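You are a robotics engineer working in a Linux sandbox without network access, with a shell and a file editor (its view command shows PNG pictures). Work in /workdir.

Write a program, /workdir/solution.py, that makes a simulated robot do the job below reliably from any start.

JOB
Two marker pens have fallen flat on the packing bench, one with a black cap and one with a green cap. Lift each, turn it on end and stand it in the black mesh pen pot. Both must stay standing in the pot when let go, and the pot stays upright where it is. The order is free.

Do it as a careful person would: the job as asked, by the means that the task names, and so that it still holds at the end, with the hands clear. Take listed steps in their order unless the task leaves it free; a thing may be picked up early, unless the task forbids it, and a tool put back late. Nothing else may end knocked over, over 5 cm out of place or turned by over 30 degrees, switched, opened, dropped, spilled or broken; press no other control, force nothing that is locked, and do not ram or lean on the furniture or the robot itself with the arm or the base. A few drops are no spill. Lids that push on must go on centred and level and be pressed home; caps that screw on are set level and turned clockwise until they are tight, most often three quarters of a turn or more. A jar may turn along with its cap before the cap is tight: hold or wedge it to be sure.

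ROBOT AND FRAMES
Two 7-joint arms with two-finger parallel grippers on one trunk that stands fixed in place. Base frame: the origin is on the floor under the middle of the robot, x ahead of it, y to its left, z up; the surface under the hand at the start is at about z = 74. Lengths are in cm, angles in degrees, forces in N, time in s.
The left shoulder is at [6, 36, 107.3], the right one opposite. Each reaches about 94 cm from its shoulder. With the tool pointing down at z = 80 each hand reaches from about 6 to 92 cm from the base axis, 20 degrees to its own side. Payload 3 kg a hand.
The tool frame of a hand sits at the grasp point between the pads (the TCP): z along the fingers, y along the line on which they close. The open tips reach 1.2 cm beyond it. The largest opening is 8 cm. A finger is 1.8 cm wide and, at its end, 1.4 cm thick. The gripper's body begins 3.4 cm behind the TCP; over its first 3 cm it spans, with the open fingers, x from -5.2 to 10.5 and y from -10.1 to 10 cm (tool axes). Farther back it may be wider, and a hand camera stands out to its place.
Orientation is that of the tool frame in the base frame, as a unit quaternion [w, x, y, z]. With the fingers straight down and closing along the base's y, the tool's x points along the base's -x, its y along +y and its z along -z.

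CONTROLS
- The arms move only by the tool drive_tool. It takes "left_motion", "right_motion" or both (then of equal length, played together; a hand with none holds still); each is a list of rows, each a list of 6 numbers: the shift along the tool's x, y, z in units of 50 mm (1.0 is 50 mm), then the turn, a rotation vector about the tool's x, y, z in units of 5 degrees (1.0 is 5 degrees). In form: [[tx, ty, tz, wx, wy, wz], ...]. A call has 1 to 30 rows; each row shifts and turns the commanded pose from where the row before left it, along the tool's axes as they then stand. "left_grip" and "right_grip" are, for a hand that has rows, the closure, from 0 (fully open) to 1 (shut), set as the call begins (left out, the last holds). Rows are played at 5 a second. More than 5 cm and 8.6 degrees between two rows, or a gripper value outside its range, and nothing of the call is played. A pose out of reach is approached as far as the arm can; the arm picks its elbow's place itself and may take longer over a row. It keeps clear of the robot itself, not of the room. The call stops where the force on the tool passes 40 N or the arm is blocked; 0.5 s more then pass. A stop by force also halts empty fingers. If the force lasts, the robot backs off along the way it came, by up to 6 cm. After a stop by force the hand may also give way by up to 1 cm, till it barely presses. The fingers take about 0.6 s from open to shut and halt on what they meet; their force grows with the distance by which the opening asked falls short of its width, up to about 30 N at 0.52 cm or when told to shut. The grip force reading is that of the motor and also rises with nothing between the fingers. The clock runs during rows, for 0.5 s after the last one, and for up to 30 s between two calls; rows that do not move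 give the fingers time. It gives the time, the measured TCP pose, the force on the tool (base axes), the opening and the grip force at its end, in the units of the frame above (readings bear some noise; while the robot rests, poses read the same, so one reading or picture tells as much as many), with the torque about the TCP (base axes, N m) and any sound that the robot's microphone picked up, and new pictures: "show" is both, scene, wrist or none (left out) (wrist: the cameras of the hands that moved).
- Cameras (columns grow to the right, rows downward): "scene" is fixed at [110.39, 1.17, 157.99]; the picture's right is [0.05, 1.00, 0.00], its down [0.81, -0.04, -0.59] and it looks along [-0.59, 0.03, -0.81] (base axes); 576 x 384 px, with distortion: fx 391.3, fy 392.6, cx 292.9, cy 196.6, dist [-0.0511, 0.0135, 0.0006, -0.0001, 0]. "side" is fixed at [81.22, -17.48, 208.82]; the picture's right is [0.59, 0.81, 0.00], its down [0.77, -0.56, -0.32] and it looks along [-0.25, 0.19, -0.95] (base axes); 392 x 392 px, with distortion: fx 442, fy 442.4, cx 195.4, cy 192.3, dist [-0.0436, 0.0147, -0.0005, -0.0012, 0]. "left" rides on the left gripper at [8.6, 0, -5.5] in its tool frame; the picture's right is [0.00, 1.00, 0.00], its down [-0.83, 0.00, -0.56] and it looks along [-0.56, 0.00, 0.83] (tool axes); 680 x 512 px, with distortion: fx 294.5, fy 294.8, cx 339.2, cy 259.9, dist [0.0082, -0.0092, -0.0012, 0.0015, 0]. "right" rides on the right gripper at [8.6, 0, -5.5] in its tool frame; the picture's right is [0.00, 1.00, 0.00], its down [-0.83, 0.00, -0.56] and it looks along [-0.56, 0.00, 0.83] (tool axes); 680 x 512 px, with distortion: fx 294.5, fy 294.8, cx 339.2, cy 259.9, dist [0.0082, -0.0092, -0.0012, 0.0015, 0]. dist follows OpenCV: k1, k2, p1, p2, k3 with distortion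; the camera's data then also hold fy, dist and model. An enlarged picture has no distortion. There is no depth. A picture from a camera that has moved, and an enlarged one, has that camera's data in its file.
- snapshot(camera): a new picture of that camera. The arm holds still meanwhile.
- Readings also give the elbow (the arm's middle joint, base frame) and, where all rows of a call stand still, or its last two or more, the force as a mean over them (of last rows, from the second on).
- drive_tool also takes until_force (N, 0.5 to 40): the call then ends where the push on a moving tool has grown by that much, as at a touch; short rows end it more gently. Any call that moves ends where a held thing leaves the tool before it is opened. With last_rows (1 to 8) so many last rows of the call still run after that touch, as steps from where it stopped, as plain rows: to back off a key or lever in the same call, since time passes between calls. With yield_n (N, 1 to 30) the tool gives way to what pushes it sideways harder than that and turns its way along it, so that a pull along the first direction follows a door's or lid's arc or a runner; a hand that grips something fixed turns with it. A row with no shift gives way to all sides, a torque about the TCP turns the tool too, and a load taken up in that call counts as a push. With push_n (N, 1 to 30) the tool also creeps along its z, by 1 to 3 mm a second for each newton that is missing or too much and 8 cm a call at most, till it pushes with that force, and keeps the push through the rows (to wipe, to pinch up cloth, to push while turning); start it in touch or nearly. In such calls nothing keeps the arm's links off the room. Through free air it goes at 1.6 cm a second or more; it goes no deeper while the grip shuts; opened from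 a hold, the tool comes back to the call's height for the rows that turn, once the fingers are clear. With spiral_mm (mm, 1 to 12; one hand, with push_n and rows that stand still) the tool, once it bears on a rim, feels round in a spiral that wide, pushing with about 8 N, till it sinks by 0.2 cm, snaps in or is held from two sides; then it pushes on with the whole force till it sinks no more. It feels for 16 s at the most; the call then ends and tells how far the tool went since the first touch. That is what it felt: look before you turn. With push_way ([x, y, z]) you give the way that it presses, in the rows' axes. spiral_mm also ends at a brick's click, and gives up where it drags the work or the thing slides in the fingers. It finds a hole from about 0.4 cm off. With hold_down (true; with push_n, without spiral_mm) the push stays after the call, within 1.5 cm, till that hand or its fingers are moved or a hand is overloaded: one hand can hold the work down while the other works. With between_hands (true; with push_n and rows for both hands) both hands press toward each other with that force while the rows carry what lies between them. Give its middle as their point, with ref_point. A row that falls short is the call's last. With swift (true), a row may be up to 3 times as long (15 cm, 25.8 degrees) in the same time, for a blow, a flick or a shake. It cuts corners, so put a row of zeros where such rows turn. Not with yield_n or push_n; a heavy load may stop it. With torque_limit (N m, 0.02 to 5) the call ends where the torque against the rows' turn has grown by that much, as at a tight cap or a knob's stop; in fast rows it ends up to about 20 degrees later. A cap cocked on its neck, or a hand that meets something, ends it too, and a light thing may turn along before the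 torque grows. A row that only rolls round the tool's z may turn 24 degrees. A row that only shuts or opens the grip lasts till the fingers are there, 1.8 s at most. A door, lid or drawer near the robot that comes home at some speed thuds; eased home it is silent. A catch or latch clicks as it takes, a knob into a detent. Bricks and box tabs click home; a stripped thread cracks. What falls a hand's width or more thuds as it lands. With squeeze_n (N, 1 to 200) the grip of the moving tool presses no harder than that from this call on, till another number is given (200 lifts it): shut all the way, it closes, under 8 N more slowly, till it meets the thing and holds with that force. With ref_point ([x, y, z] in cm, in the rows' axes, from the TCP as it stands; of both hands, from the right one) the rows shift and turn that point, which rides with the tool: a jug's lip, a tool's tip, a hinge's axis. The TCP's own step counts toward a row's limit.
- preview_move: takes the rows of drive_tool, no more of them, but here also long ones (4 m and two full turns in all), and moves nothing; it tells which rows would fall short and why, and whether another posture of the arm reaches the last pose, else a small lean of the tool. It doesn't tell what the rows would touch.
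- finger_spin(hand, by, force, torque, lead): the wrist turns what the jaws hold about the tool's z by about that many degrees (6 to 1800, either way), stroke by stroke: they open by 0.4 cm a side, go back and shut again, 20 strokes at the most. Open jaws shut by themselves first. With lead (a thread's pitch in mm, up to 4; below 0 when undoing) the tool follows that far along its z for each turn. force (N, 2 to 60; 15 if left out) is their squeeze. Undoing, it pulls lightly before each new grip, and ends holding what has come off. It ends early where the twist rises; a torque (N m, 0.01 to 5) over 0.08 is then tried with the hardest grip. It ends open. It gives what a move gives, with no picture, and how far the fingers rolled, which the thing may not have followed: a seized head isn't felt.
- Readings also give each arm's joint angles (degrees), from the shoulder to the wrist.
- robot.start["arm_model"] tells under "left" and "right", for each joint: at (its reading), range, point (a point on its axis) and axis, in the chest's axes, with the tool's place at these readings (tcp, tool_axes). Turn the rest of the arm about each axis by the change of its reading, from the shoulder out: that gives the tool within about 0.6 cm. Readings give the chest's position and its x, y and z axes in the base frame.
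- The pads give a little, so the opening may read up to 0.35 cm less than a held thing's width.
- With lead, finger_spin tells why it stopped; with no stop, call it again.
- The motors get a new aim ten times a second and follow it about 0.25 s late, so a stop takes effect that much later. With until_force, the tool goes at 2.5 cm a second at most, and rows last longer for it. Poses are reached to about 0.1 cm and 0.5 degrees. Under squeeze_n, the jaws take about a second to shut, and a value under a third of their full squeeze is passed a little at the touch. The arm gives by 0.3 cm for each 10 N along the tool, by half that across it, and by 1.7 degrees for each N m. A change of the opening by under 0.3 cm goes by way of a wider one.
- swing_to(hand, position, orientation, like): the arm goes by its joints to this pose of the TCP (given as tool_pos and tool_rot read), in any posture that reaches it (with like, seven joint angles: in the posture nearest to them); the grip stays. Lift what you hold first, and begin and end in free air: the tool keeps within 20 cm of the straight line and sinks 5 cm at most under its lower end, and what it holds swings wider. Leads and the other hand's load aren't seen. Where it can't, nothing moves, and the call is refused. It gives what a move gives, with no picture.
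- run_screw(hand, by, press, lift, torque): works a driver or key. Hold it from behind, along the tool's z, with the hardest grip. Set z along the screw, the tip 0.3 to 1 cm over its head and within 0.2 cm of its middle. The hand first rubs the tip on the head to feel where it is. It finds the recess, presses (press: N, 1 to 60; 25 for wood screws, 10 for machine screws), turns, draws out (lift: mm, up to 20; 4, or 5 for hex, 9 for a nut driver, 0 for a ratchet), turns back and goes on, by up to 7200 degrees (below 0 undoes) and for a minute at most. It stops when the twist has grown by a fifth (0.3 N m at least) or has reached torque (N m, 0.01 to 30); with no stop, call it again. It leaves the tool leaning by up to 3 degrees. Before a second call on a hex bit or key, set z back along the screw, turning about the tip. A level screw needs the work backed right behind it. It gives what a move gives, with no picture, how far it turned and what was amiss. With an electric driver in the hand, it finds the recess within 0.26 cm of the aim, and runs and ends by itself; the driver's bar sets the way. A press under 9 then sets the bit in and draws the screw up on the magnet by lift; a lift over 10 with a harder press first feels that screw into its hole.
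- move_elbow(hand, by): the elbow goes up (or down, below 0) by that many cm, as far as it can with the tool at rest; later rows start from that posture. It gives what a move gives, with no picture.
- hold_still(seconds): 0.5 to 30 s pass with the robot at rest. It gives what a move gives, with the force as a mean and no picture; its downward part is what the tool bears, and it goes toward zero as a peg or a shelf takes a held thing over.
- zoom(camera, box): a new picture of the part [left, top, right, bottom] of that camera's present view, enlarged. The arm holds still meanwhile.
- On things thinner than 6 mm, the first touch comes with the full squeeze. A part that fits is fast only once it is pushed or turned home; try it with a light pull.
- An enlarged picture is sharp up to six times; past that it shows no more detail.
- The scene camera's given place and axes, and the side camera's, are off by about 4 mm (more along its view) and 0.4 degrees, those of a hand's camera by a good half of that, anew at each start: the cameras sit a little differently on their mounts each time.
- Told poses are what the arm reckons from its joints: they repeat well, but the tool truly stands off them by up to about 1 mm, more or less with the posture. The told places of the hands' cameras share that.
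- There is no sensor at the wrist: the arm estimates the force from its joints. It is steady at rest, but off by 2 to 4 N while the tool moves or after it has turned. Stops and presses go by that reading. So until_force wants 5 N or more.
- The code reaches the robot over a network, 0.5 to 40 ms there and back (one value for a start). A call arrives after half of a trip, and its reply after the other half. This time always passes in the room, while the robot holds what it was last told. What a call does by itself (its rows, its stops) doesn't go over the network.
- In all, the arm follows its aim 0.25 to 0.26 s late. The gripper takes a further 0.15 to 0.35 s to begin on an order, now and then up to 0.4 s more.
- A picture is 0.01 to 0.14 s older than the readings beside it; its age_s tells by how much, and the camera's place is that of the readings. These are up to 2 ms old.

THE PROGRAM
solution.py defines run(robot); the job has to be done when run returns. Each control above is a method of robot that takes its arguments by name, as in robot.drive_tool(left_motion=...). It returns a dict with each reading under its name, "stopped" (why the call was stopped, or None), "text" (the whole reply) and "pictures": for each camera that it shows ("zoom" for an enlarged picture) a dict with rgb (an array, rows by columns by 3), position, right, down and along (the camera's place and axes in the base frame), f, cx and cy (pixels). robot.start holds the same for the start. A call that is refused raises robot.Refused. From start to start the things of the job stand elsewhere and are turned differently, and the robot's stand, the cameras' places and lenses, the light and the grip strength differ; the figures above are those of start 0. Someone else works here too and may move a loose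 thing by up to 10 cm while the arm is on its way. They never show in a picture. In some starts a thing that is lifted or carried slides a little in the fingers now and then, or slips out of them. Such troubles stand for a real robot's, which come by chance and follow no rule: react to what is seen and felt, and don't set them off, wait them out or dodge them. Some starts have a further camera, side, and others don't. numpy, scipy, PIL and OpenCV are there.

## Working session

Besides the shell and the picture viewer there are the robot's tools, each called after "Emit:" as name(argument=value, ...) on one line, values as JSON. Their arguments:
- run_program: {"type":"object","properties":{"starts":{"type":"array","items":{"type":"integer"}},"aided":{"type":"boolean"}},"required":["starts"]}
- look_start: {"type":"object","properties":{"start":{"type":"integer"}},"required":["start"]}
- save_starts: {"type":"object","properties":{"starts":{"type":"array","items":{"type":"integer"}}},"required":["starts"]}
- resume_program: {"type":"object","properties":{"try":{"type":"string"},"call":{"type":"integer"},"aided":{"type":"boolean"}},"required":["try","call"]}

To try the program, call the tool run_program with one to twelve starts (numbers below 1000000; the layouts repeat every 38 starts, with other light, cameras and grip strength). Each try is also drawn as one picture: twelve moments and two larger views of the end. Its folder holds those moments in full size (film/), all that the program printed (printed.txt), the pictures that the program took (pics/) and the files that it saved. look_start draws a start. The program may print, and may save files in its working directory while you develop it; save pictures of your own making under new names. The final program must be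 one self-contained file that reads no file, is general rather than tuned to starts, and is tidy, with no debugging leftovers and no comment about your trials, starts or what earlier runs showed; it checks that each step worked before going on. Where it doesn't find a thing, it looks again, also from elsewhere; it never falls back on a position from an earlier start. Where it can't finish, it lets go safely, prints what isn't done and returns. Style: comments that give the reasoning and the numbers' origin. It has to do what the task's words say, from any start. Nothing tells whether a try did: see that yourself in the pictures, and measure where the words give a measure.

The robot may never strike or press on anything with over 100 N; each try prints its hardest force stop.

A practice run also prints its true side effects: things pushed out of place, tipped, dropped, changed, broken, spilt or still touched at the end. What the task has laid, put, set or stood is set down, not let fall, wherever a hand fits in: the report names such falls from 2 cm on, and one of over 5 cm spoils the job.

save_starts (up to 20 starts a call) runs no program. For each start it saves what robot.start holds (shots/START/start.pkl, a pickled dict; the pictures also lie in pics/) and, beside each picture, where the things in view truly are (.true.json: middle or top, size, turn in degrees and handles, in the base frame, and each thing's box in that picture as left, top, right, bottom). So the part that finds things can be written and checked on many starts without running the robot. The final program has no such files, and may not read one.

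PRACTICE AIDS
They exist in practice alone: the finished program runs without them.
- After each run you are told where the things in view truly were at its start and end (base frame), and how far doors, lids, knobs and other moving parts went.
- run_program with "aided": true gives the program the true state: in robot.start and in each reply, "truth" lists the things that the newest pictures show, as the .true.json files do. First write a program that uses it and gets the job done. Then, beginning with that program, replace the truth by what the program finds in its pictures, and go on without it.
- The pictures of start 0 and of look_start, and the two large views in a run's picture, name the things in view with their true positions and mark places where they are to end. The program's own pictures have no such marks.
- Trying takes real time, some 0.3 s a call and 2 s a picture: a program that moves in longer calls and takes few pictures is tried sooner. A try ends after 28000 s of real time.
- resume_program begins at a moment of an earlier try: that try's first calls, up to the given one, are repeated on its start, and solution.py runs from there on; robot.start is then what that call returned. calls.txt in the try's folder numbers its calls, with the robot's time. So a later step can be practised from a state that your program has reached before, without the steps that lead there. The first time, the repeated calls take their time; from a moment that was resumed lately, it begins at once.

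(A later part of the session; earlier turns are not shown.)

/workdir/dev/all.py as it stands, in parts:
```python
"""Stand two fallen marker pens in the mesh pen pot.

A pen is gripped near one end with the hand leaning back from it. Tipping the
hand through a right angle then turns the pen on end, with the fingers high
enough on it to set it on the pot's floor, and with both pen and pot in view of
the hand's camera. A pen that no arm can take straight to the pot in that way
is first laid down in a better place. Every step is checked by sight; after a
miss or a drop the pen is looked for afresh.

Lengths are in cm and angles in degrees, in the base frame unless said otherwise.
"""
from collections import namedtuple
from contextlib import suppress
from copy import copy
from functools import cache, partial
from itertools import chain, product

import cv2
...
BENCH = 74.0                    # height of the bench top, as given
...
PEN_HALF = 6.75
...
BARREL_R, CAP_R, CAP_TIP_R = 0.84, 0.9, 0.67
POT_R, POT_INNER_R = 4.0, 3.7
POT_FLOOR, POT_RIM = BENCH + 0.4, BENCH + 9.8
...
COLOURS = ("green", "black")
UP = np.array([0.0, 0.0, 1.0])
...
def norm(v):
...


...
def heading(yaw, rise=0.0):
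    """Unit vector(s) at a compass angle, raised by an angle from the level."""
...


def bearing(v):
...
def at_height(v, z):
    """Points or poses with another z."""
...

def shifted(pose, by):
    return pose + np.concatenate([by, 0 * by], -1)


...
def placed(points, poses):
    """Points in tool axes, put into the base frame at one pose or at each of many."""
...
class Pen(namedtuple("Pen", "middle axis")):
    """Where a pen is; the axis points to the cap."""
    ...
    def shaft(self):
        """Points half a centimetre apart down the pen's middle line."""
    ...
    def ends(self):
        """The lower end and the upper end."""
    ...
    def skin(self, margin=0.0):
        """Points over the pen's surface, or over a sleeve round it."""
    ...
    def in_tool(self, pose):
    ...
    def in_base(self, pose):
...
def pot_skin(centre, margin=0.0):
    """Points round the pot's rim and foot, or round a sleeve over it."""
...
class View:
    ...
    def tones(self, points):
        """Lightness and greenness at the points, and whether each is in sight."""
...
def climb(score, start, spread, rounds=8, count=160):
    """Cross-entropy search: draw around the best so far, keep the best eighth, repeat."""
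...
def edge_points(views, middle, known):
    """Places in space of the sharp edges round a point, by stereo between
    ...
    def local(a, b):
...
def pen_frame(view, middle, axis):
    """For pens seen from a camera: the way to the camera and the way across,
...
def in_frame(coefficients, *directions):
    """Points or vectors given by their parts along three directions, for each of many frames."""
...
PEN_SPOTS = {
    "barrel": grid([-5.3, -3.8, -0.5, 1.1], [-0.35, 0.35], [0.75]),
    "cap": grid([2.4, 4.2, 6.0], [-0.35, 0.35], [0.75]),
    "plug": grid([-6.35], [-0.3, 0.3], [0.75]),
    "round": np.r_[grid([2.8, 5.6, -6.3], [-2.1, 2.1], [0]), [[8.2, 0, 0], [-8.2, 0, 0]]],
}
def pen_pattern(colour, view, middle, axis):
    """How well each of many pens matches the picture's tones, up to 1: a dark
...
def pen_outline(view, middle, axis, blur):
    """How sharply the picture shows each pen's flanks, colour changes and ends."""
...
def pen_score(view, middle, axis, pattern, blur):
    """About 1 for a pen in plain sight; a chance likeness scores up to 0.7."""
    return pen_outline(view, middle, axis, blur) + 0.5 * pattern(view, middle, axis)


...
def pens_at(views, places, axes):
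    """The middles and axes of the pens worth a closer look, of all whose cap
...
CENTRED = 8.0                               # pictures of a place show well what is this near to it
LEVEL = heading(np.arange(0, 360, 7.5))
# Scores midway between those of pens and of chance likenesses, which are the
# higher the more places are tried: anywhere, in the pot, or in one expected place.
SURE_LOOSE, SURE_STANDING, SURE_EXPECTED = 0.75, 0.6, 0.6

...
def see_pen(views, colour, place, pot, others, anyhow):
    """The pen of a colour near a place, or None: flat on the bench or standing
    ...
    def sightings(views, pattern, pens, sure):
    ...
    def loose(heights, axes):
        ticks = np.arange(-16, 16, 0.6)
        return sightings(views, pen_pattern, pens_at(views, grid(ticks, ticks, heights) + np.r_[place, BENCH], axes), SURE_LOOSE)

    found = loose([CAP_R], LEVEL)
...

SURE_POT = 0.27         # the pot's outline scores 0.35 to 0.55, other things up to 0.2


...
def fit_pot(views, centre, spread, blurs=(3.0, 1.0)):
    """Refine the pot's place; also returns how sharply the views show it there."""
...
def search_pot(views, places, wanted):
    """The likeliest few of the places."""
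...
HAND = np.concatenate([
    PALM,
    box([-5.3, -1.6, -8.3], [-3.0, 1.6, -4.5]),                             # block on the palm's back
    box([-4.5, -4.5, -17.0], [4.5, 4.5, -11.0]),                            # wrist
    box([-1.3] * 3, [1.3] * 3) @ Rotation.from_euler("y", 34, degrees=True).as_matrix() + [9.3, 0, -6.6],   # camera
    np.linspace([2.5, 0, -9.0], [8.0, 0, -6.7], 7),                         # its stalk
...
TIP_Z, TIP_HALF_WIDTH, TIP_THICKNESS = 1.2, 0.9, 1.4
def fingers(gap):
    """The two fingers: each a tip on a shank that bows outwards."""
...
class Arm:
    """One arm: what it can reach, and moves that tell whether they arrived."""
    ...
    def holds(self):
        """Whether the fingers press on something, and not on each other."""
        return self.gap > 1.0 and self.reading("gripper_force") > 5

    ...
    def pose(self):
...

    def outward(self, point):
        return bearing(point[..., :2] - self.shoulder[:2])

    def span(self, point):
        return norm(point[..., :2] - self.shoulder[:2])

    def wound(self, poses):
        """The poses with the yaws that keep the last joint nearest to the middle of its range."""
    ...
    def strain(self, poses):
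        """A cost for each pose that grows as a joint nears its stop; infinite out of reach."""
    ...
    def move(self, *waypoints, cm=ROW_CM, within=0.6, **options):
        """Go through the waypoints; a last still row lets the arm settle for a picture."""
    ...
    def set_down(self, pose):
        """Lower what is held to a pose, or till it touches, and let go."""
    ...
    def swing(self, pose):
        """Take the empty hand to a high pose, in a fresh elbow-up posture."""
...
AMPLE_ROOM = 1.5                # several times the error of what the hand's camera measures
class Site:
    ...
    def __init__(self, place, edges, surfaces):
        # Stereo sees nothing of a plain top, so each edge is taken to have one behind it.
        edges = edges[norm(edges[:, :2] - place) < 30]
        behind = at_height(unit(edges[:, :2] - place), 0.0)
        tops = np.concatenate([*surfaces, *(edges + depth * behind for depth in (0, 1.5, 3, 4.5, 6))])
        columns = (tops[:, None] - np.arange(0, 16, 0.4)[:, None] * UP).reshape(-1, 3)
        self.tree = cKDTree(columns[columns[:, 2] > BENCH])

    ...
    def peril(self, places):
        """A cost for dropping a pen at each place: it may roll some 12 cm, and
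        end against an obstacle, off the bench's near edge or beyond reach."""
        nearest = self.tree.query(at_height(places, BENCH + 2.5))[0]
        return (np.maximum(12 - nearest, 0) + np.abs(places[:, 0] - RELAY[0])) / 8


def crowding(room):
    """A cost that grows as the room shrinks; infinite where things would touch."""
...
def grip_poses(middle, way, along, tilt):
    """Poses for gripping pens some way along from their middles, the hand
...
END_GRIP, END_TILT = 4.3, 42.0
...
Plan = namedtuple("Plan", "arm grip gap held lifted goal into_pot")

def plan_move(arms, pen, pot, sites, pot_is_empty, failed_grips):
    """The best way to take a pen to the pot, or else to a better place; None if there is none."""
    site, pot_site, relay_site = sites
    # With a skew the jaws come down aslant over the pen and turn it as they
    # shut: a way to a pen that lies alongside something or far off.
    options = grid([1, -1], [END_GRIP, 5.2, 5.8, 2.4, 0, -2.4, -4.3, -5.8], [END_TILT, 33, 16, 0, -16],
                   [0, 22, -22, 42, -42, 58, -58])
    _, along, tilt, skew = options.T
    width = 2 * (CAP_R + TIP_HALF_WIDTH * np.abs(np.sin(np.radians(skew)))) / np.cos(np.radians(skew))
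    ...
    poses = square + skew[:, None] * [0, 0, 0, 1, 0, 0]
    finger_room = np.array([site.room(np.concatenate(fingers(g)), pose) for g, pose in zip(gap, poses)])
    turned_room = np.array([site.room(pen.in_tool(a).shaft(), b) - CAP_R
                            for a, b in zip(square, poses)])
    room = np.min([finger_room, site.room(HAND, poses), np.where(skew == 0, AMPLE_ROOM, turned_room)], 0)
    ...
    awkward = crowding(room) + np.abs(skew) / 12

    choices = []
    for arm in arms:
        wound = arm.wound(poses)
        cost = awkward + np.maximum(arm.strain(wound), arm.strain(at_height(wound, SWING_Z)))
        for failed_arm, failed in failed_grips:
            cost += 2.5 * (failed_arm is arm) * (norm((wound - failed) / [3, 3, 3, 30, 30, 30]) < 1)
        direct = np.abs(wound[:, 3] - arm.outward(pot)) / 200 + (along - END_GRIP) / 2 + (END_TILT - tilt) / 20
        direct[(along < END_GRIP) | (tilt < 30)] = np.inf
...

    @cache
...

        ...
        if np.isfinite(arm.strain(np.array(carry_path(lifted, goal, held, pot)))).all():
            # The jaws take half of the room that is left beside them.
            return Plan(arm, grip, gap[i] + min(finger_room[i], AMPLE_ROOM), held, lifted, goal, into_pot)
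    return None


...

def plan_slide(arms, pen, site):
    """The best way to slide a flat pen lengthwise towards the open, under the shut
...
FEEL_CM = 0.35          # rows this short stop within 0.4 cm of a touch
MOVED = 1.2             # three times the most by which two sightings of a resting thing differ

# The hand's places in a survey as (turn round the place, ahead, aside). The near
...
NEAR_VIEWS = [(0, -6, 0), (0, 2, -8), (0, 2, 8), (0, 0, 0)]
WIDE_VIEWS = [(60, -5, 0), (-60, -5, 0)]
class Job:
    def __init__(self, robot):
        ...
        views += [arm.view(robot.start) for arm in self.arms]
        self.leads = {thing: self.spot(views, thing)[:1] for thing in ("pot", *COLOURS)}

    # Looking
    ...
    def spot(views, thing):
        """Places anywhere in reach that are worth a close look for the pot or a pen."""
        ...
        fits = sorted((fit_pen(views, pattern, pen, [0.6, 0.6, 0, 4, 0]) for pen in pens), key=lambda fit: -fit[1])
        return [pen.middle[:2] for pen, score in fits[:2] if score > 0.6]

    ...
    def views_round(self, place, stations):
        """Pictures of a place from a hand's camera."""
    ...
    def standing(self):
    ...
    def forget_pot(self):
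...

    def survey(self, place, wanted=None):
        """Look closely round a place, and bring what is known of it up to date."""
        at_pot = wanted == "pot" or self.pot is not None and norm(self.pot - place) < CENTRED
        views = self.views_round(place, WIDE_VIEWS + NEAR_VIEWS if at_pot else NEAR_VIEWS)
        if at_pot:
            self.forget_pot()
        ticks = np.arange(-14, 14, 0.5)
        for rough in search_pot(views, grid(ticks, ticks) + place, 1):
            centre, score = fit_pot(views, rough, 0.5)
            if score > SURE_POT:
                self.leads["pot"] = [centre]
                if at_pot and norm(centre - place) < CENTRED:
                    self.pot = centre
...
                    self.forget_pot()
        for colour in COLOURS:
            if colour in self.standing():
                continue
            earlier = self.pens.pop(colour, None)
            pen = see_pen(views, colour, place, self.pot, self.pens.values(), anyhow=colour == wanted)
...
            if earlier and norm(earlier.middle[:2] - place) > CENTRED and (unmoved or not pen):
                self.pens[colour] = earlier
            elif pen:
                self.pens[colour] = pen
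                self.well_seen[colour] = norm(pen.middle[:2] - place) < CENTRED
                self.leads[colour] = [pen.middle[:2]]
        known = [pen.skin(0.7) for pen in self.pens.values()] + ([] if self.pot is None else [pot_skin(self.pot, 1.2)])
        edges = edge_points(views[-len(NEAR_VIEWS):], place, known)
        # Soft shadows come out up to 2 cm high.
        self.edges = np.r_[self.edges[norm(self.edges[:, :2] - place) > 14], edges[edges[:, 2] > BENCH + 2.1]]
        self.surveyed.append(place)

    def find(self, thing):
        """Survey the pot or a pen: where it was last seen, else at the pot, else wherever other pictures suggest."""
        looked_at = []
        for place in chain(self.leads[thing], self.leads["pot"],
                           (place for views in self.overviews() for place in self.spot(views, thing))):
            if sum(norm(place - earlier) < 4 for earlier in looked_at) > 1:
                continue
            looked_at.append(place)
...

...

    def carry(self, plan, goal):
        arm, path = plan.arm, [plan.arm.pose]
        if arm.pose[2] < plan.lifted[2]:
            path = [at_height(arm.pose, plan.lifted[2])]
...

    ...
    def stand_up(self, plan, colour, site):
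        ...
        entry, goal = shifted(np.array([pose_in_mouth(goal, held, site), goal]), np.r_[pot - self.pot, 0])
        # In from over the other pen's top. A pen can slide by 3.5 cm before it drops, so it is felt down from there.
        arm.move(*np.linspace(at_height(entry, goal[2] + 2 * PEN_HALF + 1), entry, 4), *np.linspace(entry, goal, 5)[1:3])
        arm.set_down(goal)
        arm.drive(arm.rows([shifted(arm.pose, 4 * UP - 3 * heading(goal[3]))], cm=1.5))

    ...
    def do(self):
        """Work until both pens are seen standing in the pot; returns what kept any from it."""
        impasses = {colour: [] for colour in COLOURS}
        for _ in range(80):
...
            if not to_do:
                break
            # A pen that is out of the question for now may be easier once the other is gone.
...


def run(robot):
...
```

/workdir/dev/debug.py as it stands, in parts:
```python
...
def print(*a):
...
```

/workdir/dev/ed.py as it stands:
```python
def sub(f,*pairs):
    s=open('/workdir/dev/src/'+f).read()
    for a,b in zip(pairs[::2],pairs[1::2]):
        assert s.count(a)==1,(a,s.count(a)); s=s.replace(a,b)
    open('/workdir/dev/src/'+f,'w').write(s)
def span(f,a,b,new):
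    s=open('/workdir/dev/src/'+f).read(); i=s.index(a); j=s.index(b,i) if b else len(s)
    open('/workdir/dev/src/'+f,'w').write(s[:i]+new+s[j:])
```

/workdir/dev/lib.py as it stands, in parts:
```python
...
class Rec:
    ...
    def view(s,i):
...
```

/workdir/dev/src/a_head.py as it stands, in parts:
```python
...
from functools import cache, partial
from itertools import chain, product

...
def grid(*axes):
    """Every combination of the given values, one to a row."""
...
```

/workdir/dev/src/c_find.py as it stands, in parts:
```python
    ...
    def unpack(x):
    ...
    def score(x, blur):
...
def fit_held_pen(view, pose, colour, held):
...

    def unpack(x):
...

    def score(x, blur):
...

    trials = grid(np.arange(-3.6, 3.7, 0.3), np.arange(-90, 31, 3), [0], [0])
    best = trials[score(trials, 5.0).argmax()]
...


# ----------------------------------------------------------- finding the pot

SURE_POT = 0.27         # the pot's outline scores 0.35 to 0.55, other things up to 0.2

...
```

View /workdir/dev/m1.png

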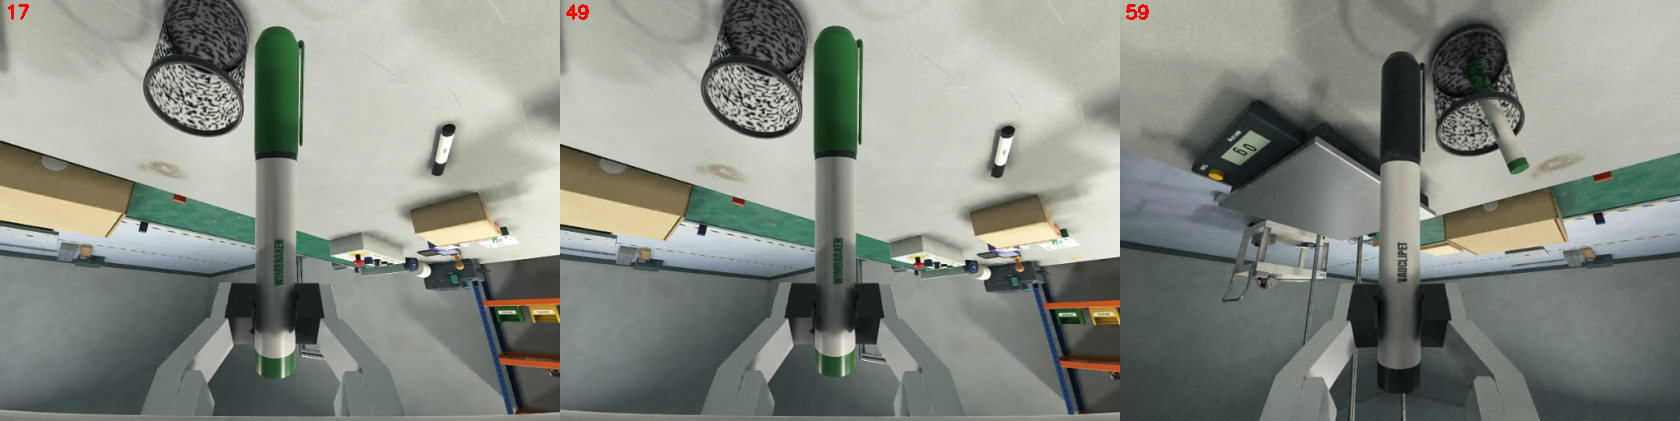

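```bash
cd /workdir/dev && cat t_held3.py; python - <<'E'
from lib import *
r=Rec('021_start398')
for i in (17,49):
    v=r.view(i); pose=r.looks[i]['pose']
    for h in (Pen(np.array([3.19,-.07,2.93]),heading(0,31)),Pen(np.array([2.2,.11,5.83]),heading(0,62))):
        p=h.in_base(pose); m,a=p.middle[None],p.axis[None]; f,c,_=pen_frame(v,m,a)
        print(pen_pattern('green',v,m,a),[pen_outline(v,m,a,b) for b in (5.,1.5)],{k:v.tones(m[:,None]+in_frame(s,a,c,f))[0][0] for k,s in PEN_SPOTS.items()})
E
```

```text
from lib import *
import re
def held_cases(pattern):
    out=[]
    for d in sorted(glob.glob('/workdir/runs/'+pattern)):
        if not os.path.exists(d+'/rec.pkl'): continue
        r=Rec(os.path.basename(d)); L=open(d+'/log.txt').read().split('\n'); col=None
        for l in L:
            m=re.search(r'> move_pen (\w+)',l)
            if m: col=m[1]
            m=re.search(r' look (\d+)',l)
            if m and r.looks[int(m[1])]['by']=='stand_up':
                i=int(m[1]); a,b=r.looks[i-1],r.looks[i]
                def near(k): return min([t for t in k['truth'] if t['name']=='marker pen'],key=lambda t:norm(np.array(t['centre'])-k['pose'][:3]))
                t0,t1=near(a),near(b)
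                out.append((r,i,col,Pen(np.array(t0['centre']),heading(t0['yaw'])).in_tool(a['pose']),Pen(np.array(t1['centre']),UP).in_tool(b['pose']).middle))
    return out
if __name__=='__main__':
  E=[]
  for r,i,col,held,true in held_cases(sys.argv[1]):
    held=Pen(held.middle*[1,0,1],unit(held.axis*[1,0,1])); p,s=fit_held_pen(r.view(i),r.looks[i]['pose'],col,held)
    down=held.axis*np.sign(held.axis@held.middle); away=unit(held.middle-held.axis*(held.middle@held.axis))
    f=lambda v:np.array([v@down,v@away,v[1]])
    sink=(p.middle-p.axis*(p.middle@p.axis))@away-held.middle@away
    E.append(f(p.middle-true))
    if len(sys.argv)<3: print(r.d[14:],i,col,'true move',f(true-held.middle),'err',E[-1],f"sink {sink:.2f} swing {np.degrees(np.arcsin(p.axis@away*np.sign(held.axis@held.middle))):.1f} s{s:.2f}")
  print(np.mean(E,0),np.std(E,0),np.abs(E).max(0))
[0.73] [array([0.3], dtype=float32), array([0.25], dtype=float32)] {'barrel': array([-0.73, -0.15, -1.41, -1.21, -0.78, -0.69, -0.72, -0.65], dtype=float32), 'cap': array([-2.08, -1.87, -1.99, -1.63, -1.85, -1.54], dtype=float32), 'plug': array([-1.83, -0.85], dtype=float32), 'round': array([-0.16, -0.21, -1.23, -0.21, -0.3 , -0.42, -0.22, -1.14], dtype=float32)}
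[0.85] [array([0.22], dtype=float32), array([0.19], dtype=float32)] {'barrel': array([-1.09, -1.12, -0.97, -0.85, -0.85, -0.6 , -0.88, -0.59], dtype=float32), 'cap': array([-2.04, -1.73, -2.18, -1.75, -2.  , -1.6 ], dtype=float32), 'plug': array([-1.16, -1.44], dtype=float32), 'round': array([-0.17, -0.21, -0.17, -0.19, -0.44, -0.72, -1.8 , -1.49], dtype=float32)}
[0.9] [array([0.33], dtype=float32), array([0.33], dtype=float32)] {'barrel': array([-0.72, -0.2 , -1.47, -1.2 , -0.81, -0.66, -0.73, -0.64], dtype=float32), 'cap': array([-2.11, -1.83, -2.  , -1.62, -1.81, -1.54], dtype=float32), 'plug': array([-1.82, -1.15], dtype=float32), 'round': array([-0.29, -0.22, -1.15, -0.21, -0.34, -0.43, -0.04, -1.15], dtype=float32)}
[0.83] [array([0.22], dtype=float32), array([0.19], dtype=float32)] {'barrel': array([-1.11, -1.2 , -1.01, -0.85, -0.9 , -0.58, -0.93, -0.55], dtype=float32), 'cap': array([-1.94, -1.62, -2.16, -1.7 , -1.97, -1.58], dtype=float32), 'plug': array([-1.2 , -1.45], dtype=float32), 'round': array([-0.17, -0.21, -0.17, -0.21, -0.53, -0.72, -1.75, -1.51], dtype=float32)}
```

```bash
cd /workdir/dev && python t_held3.py '0[12][0-9]*' q 2>&1 | tail -1; python - <<'E'
from ed import *
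span('c_find.py','    trials = grid(np.arange(-3.6','\n\n# ----------------------------------------------------------- finding the pot','''    def refined(x):
        for blur, spread in ((5.0, 0.2), (1.5, 0.08)):
            x = climb(partial(score, blur=blur), x, spread * np.array([1, 12, 1, 1]))
        return x

    # The likeliest of all slides is refined for each of several ranges of swing.
    ranges = (grid(np.arange(-3.6, 3.7, 0.3), np.arange(*swings, 3), [0], [0]) for swings in pairwise([-90, -30, -6, 9, 33]))
    fits = np.array([refined(trials[score(trials, 5.0).argmax()]) for trials in ranges])
    scores = score(fits, 1.5)
    return Pen(*(part[scores.argmax()] for part in unpack(fits))), scores.max()
''')
sub('a_head.py','import chain, product','import chain, pairwise, product')
E
python --version; python t_held3.py '0[12][0-9]*' > held.txt; tail -1 held.txt; grep 398 held.txt | cut -c1-150; sed 's/.* s\([0-9.]*\)$/\1/' held.txt | sort | head -14 | tr '\n' ' '; wc -l held.txt
```

```text
[-0.03  0.02  0.  ] [0.15 0.58 0.13] [0.7  2.99 0.35]
Python 3.13.15
[-0.05 -0.1  -0.  ] [0.07 0.1  0.13] [0.29 0.7  0.35]
021_start398 17 green true move [0.06 0.   0.23] err [-0.14 -0.16 -0.08] sink -0.04 swing -1.6 s0.71
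021_start398 25 green true move [ 0.05 -0.02  0.16] err [-0.14 -0.09 -0.25] sink 0.02 swing -1.8 s0.79
021_start398 33 green true move [ 0.05 -0.03  0.18] err [-0.06 -0.11 -0.27] sink 0.00 swing -1.9 s0.82
021_start398 41 green true move [-0.04 -0.03  0.16] err [-0.08 -0.08 -0.25] sink 0.00 swing -1.6 s0.80
021_start398 49 green true move [ 0.05 -0.01  0.13] err [-0.16 -0.15 -0.21] sink -0.03 swing -1.7 s0.77
021_start398 59 black true move [ 0.02 -0.05  0.26] err [-0.18 -0.09 -0.21] sink -0.03 swing -1.5 s0.85
0.60 0.71 0.77 0.78 0.79 0.80 0.82 0.85 0.85 0.86 0.87 0.87 0.88 0.88 112 held.txt
```

```bash
cd /workdir/dev && grep "s0.60" held.txt | cut -c1-150; set -- $(grep "s0.60" held.txt); grep -A1 "look $2 " ../runs/$1/log.txt | cut -c1-130; grep -B12 "look $2 " ../runs/$1/log.txt | grep "look\|drive" | tail -4 | cut -c1-150; grep plan_move ../runs/$1/log.txt | cut -c1-100 | head -3
```

```text
012_start43 37 green true move [ 4.51 -0.16  0.46] err [-0.05 -0.7  -0.35] sink -0.19 swing -5.8 s0.60
 138.8       look 37 mar[50.2, 12.7, 74.9]y-105t0 mar[75.3, 1.5, 93.9]y10t104 pen[84.4, -2.8, 78.9]y-169t0
 138.8     fit_held_pen  -> (Pen([4.91 0.1  4.55] yaw-180 rise-37), 0.60) [0.1s] 
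 133.2       look 36 mar[50.2, 12.7, 74.9]y-105t0 mar[43.1, -14.8, 74.8]y6t145 pen[84.4, -2.8, 78.9]y-169t0
 134.7       . drive r 1 [47.41, -14.44, 75.71] q [36, 39, -1, 112, -19, 68, -16] gap 1.65 42.2 F [-0.4, -0.7, -0.2]  
 138.8       . drive r 18 [76.37, 1.46, 100.61] q [34, 35, -7, 90, 0, 22, 7] gap 1.65 42.3 F [-1.3, -0.1, -2.2]  
 138.8       look 37 mar[50.2, 12.7, 74.9]y-105t0 mar[75.3, 1.5, 93.9]y10t104 pen[84.4, -2.8, 78.9]y-169t0
  40.8   plan_move  -> Plan(right [ 57.11 -17.16  75.69   4.03 -42.     0.  ] gap8.8 pot=True [85.75
  63.8   plan_move  -> Plan(right [ 49.64 -14.19  75.69   6.22 -42.     0.  ] gap8.8 pot=True [85.75
 120.3   plan_move  -> Plan(right [ 47.32 -14.46  75.69  63.16 -42.     0.  ] gap8.8 pot=True [85.76
```

```bash
cd /workdir/dev && cat src/*.py > all.py; awk 'length>120{print FILENAME": "$0}' src/*.py; python -m pyflakes all.py 2>&1 | head; python - <<'E'
import ast,re
s=open('all.py').read(); t=ast.parse(s)
names={n.name for n in ast.walk(t) if isinstance(n,(ast.FunctionDef,ast.ClassDef))}|{n.id for n in ast.walk(t) if isinstance(n,ast.Name)}|{a.name for n in ast.walk(t) if isinstance(n,ast.ImportFrom) for a in n.names}|{n.attr for n in ast.walk(t) if isinstance(n,ast.Attribute) and isinstance(n.ctx,ast.Store)}
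used={n.id for n in ast.walk(t) if isinstance(n,ast.Name) and isinstance(n.ctx,ast.Load)}|{n.attr for n in ast.walk(t) if isinstance(n,ast.Attribute) and isinstance(n.ctx,ast.Load)}
print(names-used)
E
```

```text
src/b_view.py:             likeness = local(own, other) / (0.7 * np.sqrt(np.abs(own_energy * energy)) + 0.15 * (own_energy + energy) + 1e-5)
src/c_find.py:     in_wall = pot is not None and np.any((np.abs(norm(shaft[:, :2] - pot) - POT_R) < 0.3) & (shaft[:, 2] < POT_RIM - 0.5))
src/c_find.py:         return sightings(views, pen_pattern, pens_at(views, grid(ticks, ticks, heights) + np.r_[place, BENCH], axes), SURE_LOOSE)
src/c_find.py:     ranges = (grid(np.arange(-3.6, 3.7, 0.3), np.arange(*swings, 3), [0], [0]) for swings in pairwise([-90, -30, -6, 9, 33]))
src/c_find.py:         rises.append(view.edges(centres[:, None] + radius * spokes + z * UP, np.cross(UP, spokes), outwards * spokes, blur))
src/f_plan.py:     # Let go at over 7 degrees, a pen tips. The first is to tip onto the far rim, which leaves the near half to the second.
src/f_plan.py:     poses = np.array([lifted] + [shifted(lifted, length * heading(yaw)) for length, yaw in grid([4, 8], range(0, 360, 30))])
src/f_plan.py:         for first, steps in product(range(here - 4, here + 5), range(-8, 9)):      # from anywhere on the pen, by up to 12 cm
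src/g_job.py:         arm.move(*np.linspace(at_height(entry, goal[2] + 2 * PEN_HALF + 1), entry, 4), *np.linspace(entry, goal, 5)[1:3])
python3.13: No module named pyflakes
{'_', '__init__'}
```

```bash
cd /workdir/dev && python - <<'E'
from ed import *
span('a_head.py','"""Stand two','from collections','''"""Stand two fallen marker pens in the mesh pen pot.

A pen is gripped near one end with the hand leaning back from it. Tipping the
hand through a right angle then turns the pen on end, with the fingers high
enough on it to set it on the pot's floor, and with both pen and pot in view of
the hand's camera. A pen that no arm can take straight to the pot in that way
is first laid down in a better place, and one that no grip reaches is first
slid into the open. Every step is checked by sight; after a miss or a drop the
pen is looked for afresh.

Things are found by projecting their known shapes into the pictures and scoring
the match. Moves are chosen by cost: about 1 for each thing that makes a move
awkward, and infinite for one that rules it out.

Lengths are in cm and angles in degrees, in the base frame unless said otherwise.
"""
''')
sub('a_head.py','''def shifted(pose, by):
''','''def shifted(pose, by):
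    """Pose(s) moved without turning."""
''')
sub('b_view.py','''            likeness = local(own, other) / (0.7 * np.sqrt(np.abs(own_energy * energy)) + 0.15 * (own_energy + energy) + 1e-5)
''','''            perfect = 0.7 * np.sqrt(np.abs(own_energy * energy)) + 0.3 * (own_energy + energy) / 2
            likeness = local(own, other) / (perfect + 1e-5)
''')
sub('c_find.py','''    in_wall = pot is not None and np.any((np.abs(norm(shaft[:, :2] - pot) - POT_R) < 0.3) & (shaft[:, 2] < POT_RIM - 0.5))
''','''    under_rim = shaft[shaft[:, 2] < POT_RIM - 0.5]
    in_wall = pot is not None and np.any(np.abs(norm(under_rim[:, :2] - pot) - POT_R) < 0.3)
''','''        ticks = np.arange(-16, 16, 0.6)
        return sightings(views, pen_pattern, pens_at(views, grid(ticks, ticks, heights) + np.r_[place, BENCH], axes), SURE_LOOSE)
''','''        ticks = np.arange(-16, 16, 0.6)     # well past the 10 cm by which a pen may be moved, in thirds of its width
        places = grid(ticks, ticks, heights) + np.r_[place, BENCH]
        return sightings(views, pen_pattern, pens_at(views, places, axes), SURE_LOOSE)
''','''    ranges = (grid(np.arange(-3.6, 3.7, 0.3), np.arange(*swings, 3), [0], [0]) for swings in pairwise([-90, -30, -6, 9, 33]))
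''','''    slides = np.arange(-3.6, 3.7, 0.3)
    ranges = (grid(slides, np.arange(*swings, 3), [0], [0]) for swings in pairwise([-90, -30, -6, 9, 33]))
''','''        rises.append(view.edges(centres[:, None] + radius * spokes + z * UP, np.cross(UP, spokes), outwards * spokes, blur))
''','''        points = centres[:, None] + radius * spokes + z * UP
        rises.append(view.edges(points, np.cross(UP, spokes), outwards * spokes, blur))
''','''SURE_POT = 0.27         # the pot's outline scores 0.35 to 0.55, other things up to 0.2
''','''SURE_POT = 0.27         # a clean edge scores about 0.5, so over half of the outline must show
''','''    """About 1 for a pen in plain sight; a chance likeness scores up to 0.7."""
''','''    """About 1 for a pen in plain sight: half for its outline and half for its tones."""
''','''# Scores midway between those of pens and of chance likenesses, which are the
# higher the more places are tried: anywhere, in the pot, or in one expected place.
''','''# Outline and tones must both agree for these scores. The bar is highest where
# most places are tried, and lower in the pot or in the one place that is expected.
''')
sub('e_arm.py','''    def outward(self, point):
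''','''    def outward(self, point):
        """The compass angle of a point from the shoulder."""
''','''    def span(self, point):
''','''    def span(self, point):
        """The level distance of a point from the shoulder."""
''','''        """Whether the fingers press on something, and not on each other."""
''','''        """Whether the fingers press on something over half as thick as a pen."""
''')
sub('f_plan.py','''    # Let go at over 7 degrees, a pen tips. The first is to tip onto the far rim, which leaves the near half to the second.
''','''    # A pen tips when it leans by over atan(CAP_R / PEN_HALF), 7.6 degrees. The
    # first is to rest against the far rim, which leaves the near half to the second.
''','''    poses = np.array([lifted] + [shifted(lifted, length * heading(yaw)) for length, yaw in grid([4, 8], range(0, 360, 30))])
''','''    ways = heading(np.arange(0, 360, 30))
    poses = shifted(lifted, np.r_[[np.zeros(3)], 4 * ways, 8 * ways])
''','''        """A cost for dropping a pen at each place: it may roll some 12 cm, and
        end against an obstacle, off the bench's near edge or beyond reach."""
''','''        """A cost for a loose pen at each place: it may topple or roll by nearly its
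        length, and end against an obstacle, off the bench's near edge or beyond reach."""
''','''        # Stereo sees nothing of a plain top, so each edge is taken to have one behind it.
        edges = edges[norm(edges[:, :2] - place) < 30]
''','''        edges = edges[norm(edges[:, :2] - place) < 30]
        # Stereo sees nothing of a plain top, so each edge is taken to have one behind it.
''')
span('f_plan.py','def plan_move','    choices = []\n    for arm in arms:\n        wound = arm.wound(poses)\n        cost = awkward','''def grip_options():
    """Ways to grip a pen: towards which end, how far along, with what tilt and
    skew, and the least opening for that. With a skew the jaws come down aslant
    and turn the pen as they shut: a way to one that lies alongside something or far off."""
    options = grid([1, -1], [END_GRIP, 5.2, 5.8, 2.4, 0, -2.4, -4.3, -5.8], [END_TILT, 33, 16, 0, -16],
                   [0, 22, -22, 42, -42, 58, -58])
    _, along, tilt, skew = options.T
    width = 2 * (CAP_R + TIP_HALF_WIDTH * np.abs(np.sin(np.radians(skew)))) / np.cos(np.radians(skew))
    # Both jaws must meet the pen short of its end, and the palm's block must keep off it.
    sound = (np.abs(along) + width / 2 < PEN_HALF) & ((along > 2) | (tilt < END_TILT))
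    return *options[sound].T, width[sound] + 1.0


def plan_move(arms, pen, pot, sites, pot_is_empty, failed_grips):
    """The best way to take a pen to the pot, or else to a better place; None if there is none."""
    site, pot_site, relay_site = sites
    end, along, tilt, skew, gap = grip_options()
    square = grip_poses(pen.middle, end[:, None] * pen.axis, along, tilt)
    poses = square + skew[:, None] * [0, 0, 0, 1, 0, 0]
    finger_room = np.array([site.room(np.concatenate(fingers(g)), pose) for g, pose in zip(gap, poses)])
    turned_room = np.array([site.room(pen.in_tool(a).shaft(), b) - CAP_R for a, b in zip(square, poses)])
    room = np.min([finger_room, site.room(HAND, poses), np.where(skew == 0, AMPLE_ROOM, turned_room)], 0)
    room[placed(HAND, poses)[..., 2].min(1) < pen.ends()[0][2] - 0.3] = 0       # it would meet what the pen lies on
    awkward = crowding(room) + np.abs(skew) / 12

''')
sub('f_plan.py','''            # The jaws take half of the room that is left beside them.
            return Plan(arm, grip, gap[i] + min(finger_room[i], AMPLE_ROOM), held, lifted, goal, into_pot)
''','''            # The jaws take half of the room that is left beside them.
            opening = min(gap[i] + min(finger_room[i], AMPLE_ROOM), Arm.MAX_GAP)
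            return Plan(arm, grip, opening, held, lifted, goal, into_pot)
''','''        direct = np.abs(wound''','''        # Only a tilted grip near an end can go straight to the pot; a detour costs a second pick.
        direct = np.abs(wound''')
span('g_job.py','    def survey','    def find(','''    def survey(self, place, wanted=None):
        """Look closely round a place, and bring what is known of it up to date."""
        at_pot = wanted == "pot" or (self.pot is not None and norm(self.pot - place) < CENTRED)
        views = self.views_round(place, WIDE_VIEWS + NEAR_VIEWS if at_pot else NEAR_VIEWS)
        self.note_pot(views, place, at_pot)
        for colour in COLOURS:
            if colour not in self.standing():
                self.note_pen(views, place, colour, anyhow=colour == wanted)
        self.note_edges(views[-len(NEAR_VIEWS):], place)
        self.surveyed.append(place)

    def note_pot(self, views, place, at_pot):
        """A survey of the pot itself judges it and its pens afresh; any other only notices if it has moved."""
        if at_pot:
            self.forget_pot()
        ticks = np.arange(-14, 14, 0.5)
        for rough in search_pot(views, grid(ticks, ticks) + place, 1):
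            centre, score = fit_pot(views, rough, 0.5)
            if score > SURE_POT:
                self.leads["pot"] = [centre]
                if at_pot and norm(centre - place) < CENTRED:
                    self.pot = centre
                elif self.pot is not None and norm(centre - self.pot) > MOVED:
                    self.forget_pot()

    def note_pen(self, views, place, colour, anyhow):
        """What is known of a pen off the middle of the pictures stands, unless it is seen elsewhere."""
        earlier = self.pens.pop(colour, None)
        pen = see_pen(views, colour, place, self.pot, self.pens.values(), anyhow)
        unmoved = pen and earlier and norm(pen.shaft() - earlier.shaft()).max() < MOVED
        if earlier and norm(earlier.middle[:2] - place) > CENTRED and (unmoved or not pen):
            self.pens[colour] = earlier
        elif pen:
            self.pens[colour] = pen
            self.well_seen[colour] = norm(pen.middle[:2] - place) < CENTRED
            self.leads[colour] = [pen.middle[:2]]

    def note_edges(self, views, place):
        known = [pen.skin(0.7) for pen in self.pens.values()] + ([] if self.pot is None else [pot_skin(self.pot, 1.2)])
        edges = edge_points(views, place, known)
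        # The hand's shadow moves with the camera, which stereo takes for a height of up to 2 cm.
        self.edges = np.r_[self.edges[norm(self.edges[:, :2] - place) > 14], edges[edges[:, 2] > BENCH + 2.1]]

''')
sub('g_job.py','''        # The hand's shadow moves with the camera, which stereo takes for a height of up to 2 cm.
''','''        # Stereo places the soft edge of a shadow only to within 2 cm, so lower edges do not count.
''','''        # In from over the other pen's top. A pen can slide by 3.5 cm before it drops, so it is felt down from there.
        arm.move(*np.linspace(at_height(entry, goal[2] + 2 * PEN_HALF + 1), entry, 4), *np.linspace(entry, goal, 5)[1:3])
        arm.set_down(goal)
''','''        above = at_height(entry, goal[2] + 2 * PEN_HALF + 1)        # clear of the other pen's top
        arm.move(*np.linspace(above, entry, 4), *np.linspace(entry, goal, 5)[1:3])
        # A pen can slide by 3.5 cm before its end leaves the pads, so the last 4 cm go by feel.
        arm.set_down(goal)
''','''        self.leads = {thing: self.spot(views, thing)[:1] for thing in ("pot", *COLOURS)}
''','''        # Where to look first for each thing.
        self.leads = {thing: self.spot(views, thing)[:1] for thing in ("pot", *COLOURS)}
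''','''    def carry(self, plan, goal):
''','''    def carry(self, plan, goal):
        """Take the held pen to above a pose."""
''','''        impasses = {colour: [] for colour in COLOURS}
        for _ in range(80):
            to_do = [colour for colour in COLOURS if colour not in self.standing() and len(impasses[colour]) < 5]
''','''        impasses = {colour: [] for colour in COLOURS}
        for _ in range(MAX_STEPS):
            to_do = [colour for colour in COLOURS
                     if colour not in self.standing() and len(impasses[colour]) < MAX_IMPASSES]
''','''MOVED = 1.2             # three times the most by which two sightings of a resting thing differ
''','''MOVED = 1.2             # three times what the errors of a hand's camera and of the arm add up to
MAX_STEPS = 80          # a smooth job takes 7, and each setback 2 more
MAX_IMPASSES = 5        # for each pen; leaves room for a few slides and fresh looks
''','if score > 0.6]','if score > SURE_EXPECTED]')
E
cat src/*.py > all.py; awk 'length>120{print FILENAME": "$0}' src/*.py; wc -l all.py; grep -n -i "trial\|start\b\|starts\b" all.py | cut -c1-130
```

```text
src/f_plan.py:         for first, steps in product(range(here - 4, here + 5), range(-8, 9)):      # from anywhere on the pen, by up to 12 cm
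1408 all.py
36:CAP_START = 1.9
233:def climb(score, start, spread, rounds=8, count=160):
236:    best, shape = np.array(start, float), np.diag(np.square(spread))
238:        trials = np.r_[[best], random.multivariate_normal(best, shape, count)]
239:        elite = trials[np.argsort(-score(trials))[:count // 8]]
352:    radius = np.where(stations < CAP_START, BARREL_R, CAP_R)
361:    for station, radius, is_end in ((PLUG_END, BARREL_R, False), (CAP_START, BARREL_R, False),
410:    stations = np.array([-6.4, 2.7, 5.6, -5.0, -2.2, 0.8]) - CAP_START
418:    rough *= places[:, 2] - CAP_START * axes[:, 2:] - PEN_HALF * np.abs(axes[:, 2:]) > BENCH - 0.3
420:    return places[place] - CAP_START * axes[axis], axes[axis]
522:    fits = np.array([refined(trials[score(trials, 5.0).argmax()]) for trials in ranges])
677:        self.readings = robot.start
678:        model = robot.start["arm_model"][name]
679:        chest, chest_axes = np.array(robot.start["chest position"]), np.array(robot.start["chest axes"])
685:        self.camera_offset = camera_offset(robot.start["pictures"][name], self.pose, self.gap)
768:    def between(start, goal, cm=ROW_CM, degrees=ROW_DEG):
770:        fine = Rotation.from_matrix(axes_of(np.linspace(start, goal, 21)))
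772:        steps = int(max(norm(goal[:3] - start[:3]) / cm, turn / degrees)) + 1
773:        return list(np.linspace(start, goal, steps + 1)[1:])
917:        trials = angles + np.c_[feet - axes_of(angles) @ foot, 0 * feet]
919:        room = np.minimum(site.room(shaft, trials) - CAP_R, 3 * site.room(tips[tips[:, 2] > 0], trials) - 0.3)
921:        poses.append(trials[cost.argmin()])
1038:def carry_path(start, goal, held, pot):
1042:    steps = np.array([start, *Arm.between(start, goal, cm=4.0)])
1101:        self.fixed_cameras = [name for name in robot.start["pictures"] if name not in ("left", "right")]
1108:        views = [View(robot.start["pictures"][name]) for name in self.fixed_cameras]
1109:        views += [arm.view(robot.start) for arm in self.arms]
```

```bash
cd /workdir/dev && sed -i 's/\btrials\b/guesses/g' src/*.py && python - <<'E'
from ed import *
span('f_plan.py','def plan_slide',None,'''def pressing_poses(pen):
    """Poses, turned and leaning all ways, with the shut fingertips on top of a flat pen's middle, and their costs."""
    angles = grid([0], [0], [0], bearing(pen.axis) + np.arange(0, 360, 15), [-END_TILT, -30, -15, 0, 25], [-22, 0, 22])
    soles = [tips[tips[:, 2] < tips[:, 2].min() + 0.1] for tips in placed(np.concatenate(fingers(0.0)), angles)]
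    # A corner of a fingertip soon slips off the round pen; an edge across it does not.
    slippery = np.array([np.ptp(sole @ np.cross(UP, pen.axis)) < 1 for sole in soles])
    return shifted(angles, pen.middle + CAP_R * UP - [sole.mean(0) for sole in soles]), 3.0 * slippery


def plan_slide(arms, pen, site):
    """The best way to slide a flat pen lengthwise towards the open, under the shut
    fingertips: the arm, its first pose and its last; None if there is none.
    Unlike a grip, this leaves the hand free to turn and lean away from obstacles."""
    shifts, here = np.outer(np.arange(-12, 13) * 1.5, pen.axis), 12
    on_middle, slippery = pressing_poses(pen)
    poses = np.concatenate([shifted(on_middle, shift) for shift in shifts])
    bulk, shafts = np.concatenate([HAND, *fingers(0.0)]), pen.shaft() + shifts[:, None]
    peril, berth = [site.peril(shaft).mean() for shaft in shafts], site.tree.query(shafts)[0].min(1)
    choices = []
    for arm in arms:
        wound = arm.wound(poses)
        cost = arm.strain(wound)
        for i in np.flatnonzero(np.isfinite(cost)):
            cost[i] += crowding(site.room(bulk, wound[i]))
        wound, cost = wound.reshape(len(shifts), -1, 6), cost.reshape(len(shifts), -1) + slippery
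        # From anywhere on the pen, by up to 12 cm either way, but not into anything.
        for first, steps in product(range(here - 4, here + 5), range(-8, 9)):
            passed = np.arange(min(steps, 0), max(steps, 0) + 1)
            free = berth[here + passed].min() > min(berth[here] - 0.15, CAP_R + 0.25)
            gain = peril[here] - peril[here + steps]
            total = cost[first + passed].max(0) - 4 * gain
            if free and gain > 0.15 and np.isfinite(total.min()):
                choices.append((total.min(), arm, *wound[[first, first + steps], total.argmin()]))
    return min(choices, key=lambda choice: choice[0])[1:] if choices else None


''')
E
cat src/*.py > all.py; awk 'length>120{print FILENAME": "$0}' src/*.py
cat > t_blank.py <<'E'
# fake robot whose pictures show nothing: the program must print what is not done and return
from lib import *
import copy as cp
class Fake:
    class Refused(Exception): pass
    def __init__(s,mode):
        s.start=pickle.load(open('/workdir/shots/0/start.pkl','rb')); s.mode=mode; s.n=0
    def reply(s):
        s.n+=1; r=dict(s.start); r['stopped']=None; r['text']=''; r['pictures']={}
        for k,p in s.start['pictures'].items():
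            r['pictures'][k]=dict(p,rgb=p['rgb']*0+(0 if s.mode==0 else 180))
        return r
    def __getattr__(s,n): return lambda **k:s.reply()
for m in (0,1):
    t=time.time(); f=Fake(m); run(f); print(f.n,time.time()-t)
E
timeout 550 python -W error t_blank.py
```

```text
Not done: the green pen does not stand in the pot; the pot is nowhere to be seen.
Not done: the black pen does not stand in the pot; the pot is nowhere to be seen.
230 14.175996541976929
Not done: the green pen does not stand in the pot; the pot is nowhere to be seen.
Not done: the black pen does not stand in the pot; the pot is nowhere to be seen.
230 14.688878536224365Exception ignored in: <_io.FileIO name='/workdir/dev/src/a_head.py' mode='rb' closefd=True>
Traceback (most recent call last):
  File "/workdir/dev/lib.py", line 3, in <genexpr>
    exec(compile(''.join(open(f).read() for f in sorted(glob.glob(_d+'/src/*.py'))),'/workdir/dev/all.py','exec'))
ResourceWarning: unclosed file <_io.TextIOWrapper name='/workdir/dev/src/a_head.py' mode='r' encoding='UTF-8'>
Exception ignored in: <_io.FileIO name='/workdir/dev/src/b_view.py' mode='rb' closefd=True>
Traceback (most recent call last):
  File "/workdir/dev/lib.py", line 3, in <genexpr>
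    exec(compile(''.join(open(f).read() for f in sorted(glob.glob(_d+'/src/*.py'))),'/workdir/dev/all.py','exec'))
ResourceWarning: unclosed file <_io.TextIOWrapper name='/workdir/dev/src/b_view.py' mode='r' encoding='UTF-8'>
Exception ignored in: <_io.FileIO name='/workdir/dev/src/c_find.py' mode='rb' closefd=True>
Traceback (most recent call last):
  File "/workdir/dev/lib.py", line 3, in <genexpr>
    exec(compile(''.join(open(f).read() for f in sorted(glob.glob(_d+'/src/*.py'))),'/workdir/dev/all.py','exec'))
ResourceWarning: unclosed file <_io.TextIOWrapper name='/workdir/dev/src/c_find.py' mode='r' encoding='UTF-8'>
Exception ignored in: <_io.FileIO name='/workdir/dev/src/d_hand.py' mode='rb' closefd=True>
Traceback (most recent call last):
  File "/workdir/dev/lib.py", line 3, in <genexpr>
    exec(compile(''.join(open(f).read() for f in sorted(glob.glob(_d+'/src/*.py'))),'/workdir/dev/all.py','exec'))
ResourceWarning: unclosed file <_io.TextIOWrapper name='/workdir/dev/src/d_hand.py' mode='r' encoding='UTF-8'>
Exception ignored in: <_io.FileIO name='/workdir/dev/src/e_arm.py' mode='rb' closefd=True>
Traceback (most recent call last):
  File "/workdir/dev/lib.py", line 3, in <genexpr>
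    exec(compile(''.join(open(f).read() for f in sorted(glob.glob(_d+'/src/*.py'))),'/workdir/dev/all.py','exec'))
ResourceWarning: unclosed file <_io.TextIOWrapper name='/workdir/dev/src/e_arm.py' mode='r' encoding='UTF-8'>
Exception ignored in: <_io.FileIO name='/workdir/dev/src/f_plan.py' mode='rb' closefd=True>
Traceback (most recent call last):
  File "/workdir/dev/lib.py", line 3, in <genexpr>
    exec(compile(''.join(open(f).read() for f in sorted(glob.glob(_d+'/src/*.py'))),'/workdir/dev/all.py','exec'))
ResourceWarning: unclosed file <_io.TextIOWrapper name='/workdir/dev/src/f_plan.py' mode='r' encoding='UTF-8'>
Exception ignored in: <_io.FileIO name='/workdir/dev/src/g_job.py' mode='rb' closefd=True>
Traceback (most recent call last):
  File "/workdir/dev/lib.py", line 3, in <genexpr>
    exec(compile(''.join(open(f).read() for f in sorted(glob.glob(_d+'/src/*.py'))),'/workdir/dev/all.py','exec'))
ResourceWarning: unclosed file <_io.TextIOWrapper name='/workdir/dev/src/g_job.py' mode='r' encoding='UTF-8'>
Exception ignored in: <_io.FileIO name='/workdir/dev/src/a_head.py' mode='rb' closefd=True>
Traceback (most recent call last):
  File "/workdir/dev/lib.py", line 4, in <genexpr>
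    open(_d+'/all.py','w').write(''.join(open(f).read() for f in sorted(glob.glob(_d+'/src/*.py'))))
ResourceWarning: unclosed file <_io.TextIOWrapper name='/workdir/dev/src/a_head.py' mode='r' encoding='UTF-8'>
Exception ignored in: <_io.FileIO name='/workdir/dev/src/b_view.py' mode='rb' closefd=True>
Traceback (most recent call last):
  File "/workdir/dev/lib.py", line 4, in <genexpr>
    open(_d+'/all.py','w').write(''.join(open(f).read() for f in sorted(glob.glob(_d+'/src/*.py'))))
ResourceWarning: unclosed file <_io.TextIOWrapper name='/workdir/dev/src/b_view.py' mode='r' encoding='UTF-8'>
Exception ignored in: <_io.FileIO name='/workdir/dev/src/c_find.py' mode='rb' closefd=True>
Traceback (most recent call last):
  File "/workdir/dev/lib.py", line 4, in <genexpr>
    open(_d+'/all.py','w').write(''.join(open(f).read() for f in sorted(glob.glob(_d+'/src/*.py'))))
ResourceWarning: unclosed file <_io.TextIOWrapper name='/workdir/dev/src/c_find.py' mode='r' encoding='UTF-8'>
Exception ignored in: <_io.FileIO name='/workdir/dev/src/d_hand.py' mode='rb' closefd=True>
Traceback (most recent call last):
  File "/workdir/dev/lib.py", line 4, in <genexpr>
    open(_d+'/all.py','w').write(''.join(open(f).read() for f in sorted(glob.glob(_d+'/src/*.py'))))
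ResourceWarning: unclosed file <_io.TextIOWrapper name='/workdir/dev/src/d_hand.py' mode='r' encoding='UTF-8'>
Exception ignored in: <_io.FileIO name='/workdir/dev/src/e_arm.py' mode='rb' closefd=True>
Traceback (most recent call last):
  File "/workdir/dev/lib.py", line 4, in <genexpr>
    open(_d+'/all.py','w').write(''.join(open(f).read() for f in sorted(glob.glob(_d+'/src/*.py'))))
ResourceWarning: unclosed file <_io.TextIOWrapper name='/workdir/dev/src/e_arm.py' mode='r' encoding='UTF-8'>
Exception ignored in: <_io.FileIO name='/workdir/dev/src/f_plan.py' mode='rb' closefd=True>
Traceback (most recent call last):
  File "/workdir/dev/lib.py", line 4, in <genexpr>
    open(_d+'/all.py','w').write(''.join(open(f).read() for f in sorted(glob.glob(_d+'/src/*.py'))))
ResourceWarning: unclosed file <_io.TextIOWrapper name='/workdir/dev/src/f_plan.py' mode='r' encoding='UTF-8'>
Exception ignored in: <_io.FileIO name='/workdir/dev/src/g_job.py' mode='rb' closefd=True>
Traceback (most recent call last):
  File "/workdir/dev/lib.py", line 4, in <genexpr>
    open(_d+'/all.py','w').write(''.join(open(f).read() for f in sorted(glob.glob(_d+'/src/*.py'))))
ResourceWarning: unclosed file <_io.TextIOWrapper name='/workdir/dev/src/g_job.py' mode='r' encoding='UTF-8'>
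Exception ignored in: <_io.FileIO name='/workdir/dev/all.py' mode='wb' closefd=True>
Traceback (most recent call last):
  File "/workdir/dev/lib.py", line 4, in <module>
    open(_d+'/all.py','w').write(''.join(open(f).read() for f in sorted(glob.glob(_d+'/src/*.py'))))
ResourceWarning: unclosed file <_io.TextIOWrapper name='/workdir/dev/all.py' mode='w' encoding='UTF-8'>
Exception ignored in: <_io.FileIO name='/workdir/shots/0/start.pkl' mode='rb' closefd=True>
Traceback (most recent call last):
  File "/workdir/dev/t_blank.py", line 7, in __init__
    s.start=pickle.load(open('/workdir/shots/0/start.pkl','rb')); s.mode=mode; s.n=0
ResourceWarning: unclosed file <_io.BufferedReader name='/workdir/shots/0/start.pkl'>
Exception ignored in: <_io.FileIO name='/workdir/shots/0/start.pkl' mode='rb' closefd=True>
Traceback (most recent call last):
  File "/workdir/dev/t_blank.py", line 7, in __init__
    s.start=pickle.load(open('/workdir/shots/0/start.pkl','rb')); s.mode=mode; s.n=0
ResourceWarning: unclosed file <_io.BufferedReader name='/workdir/shots/0/start.pkl'>
```

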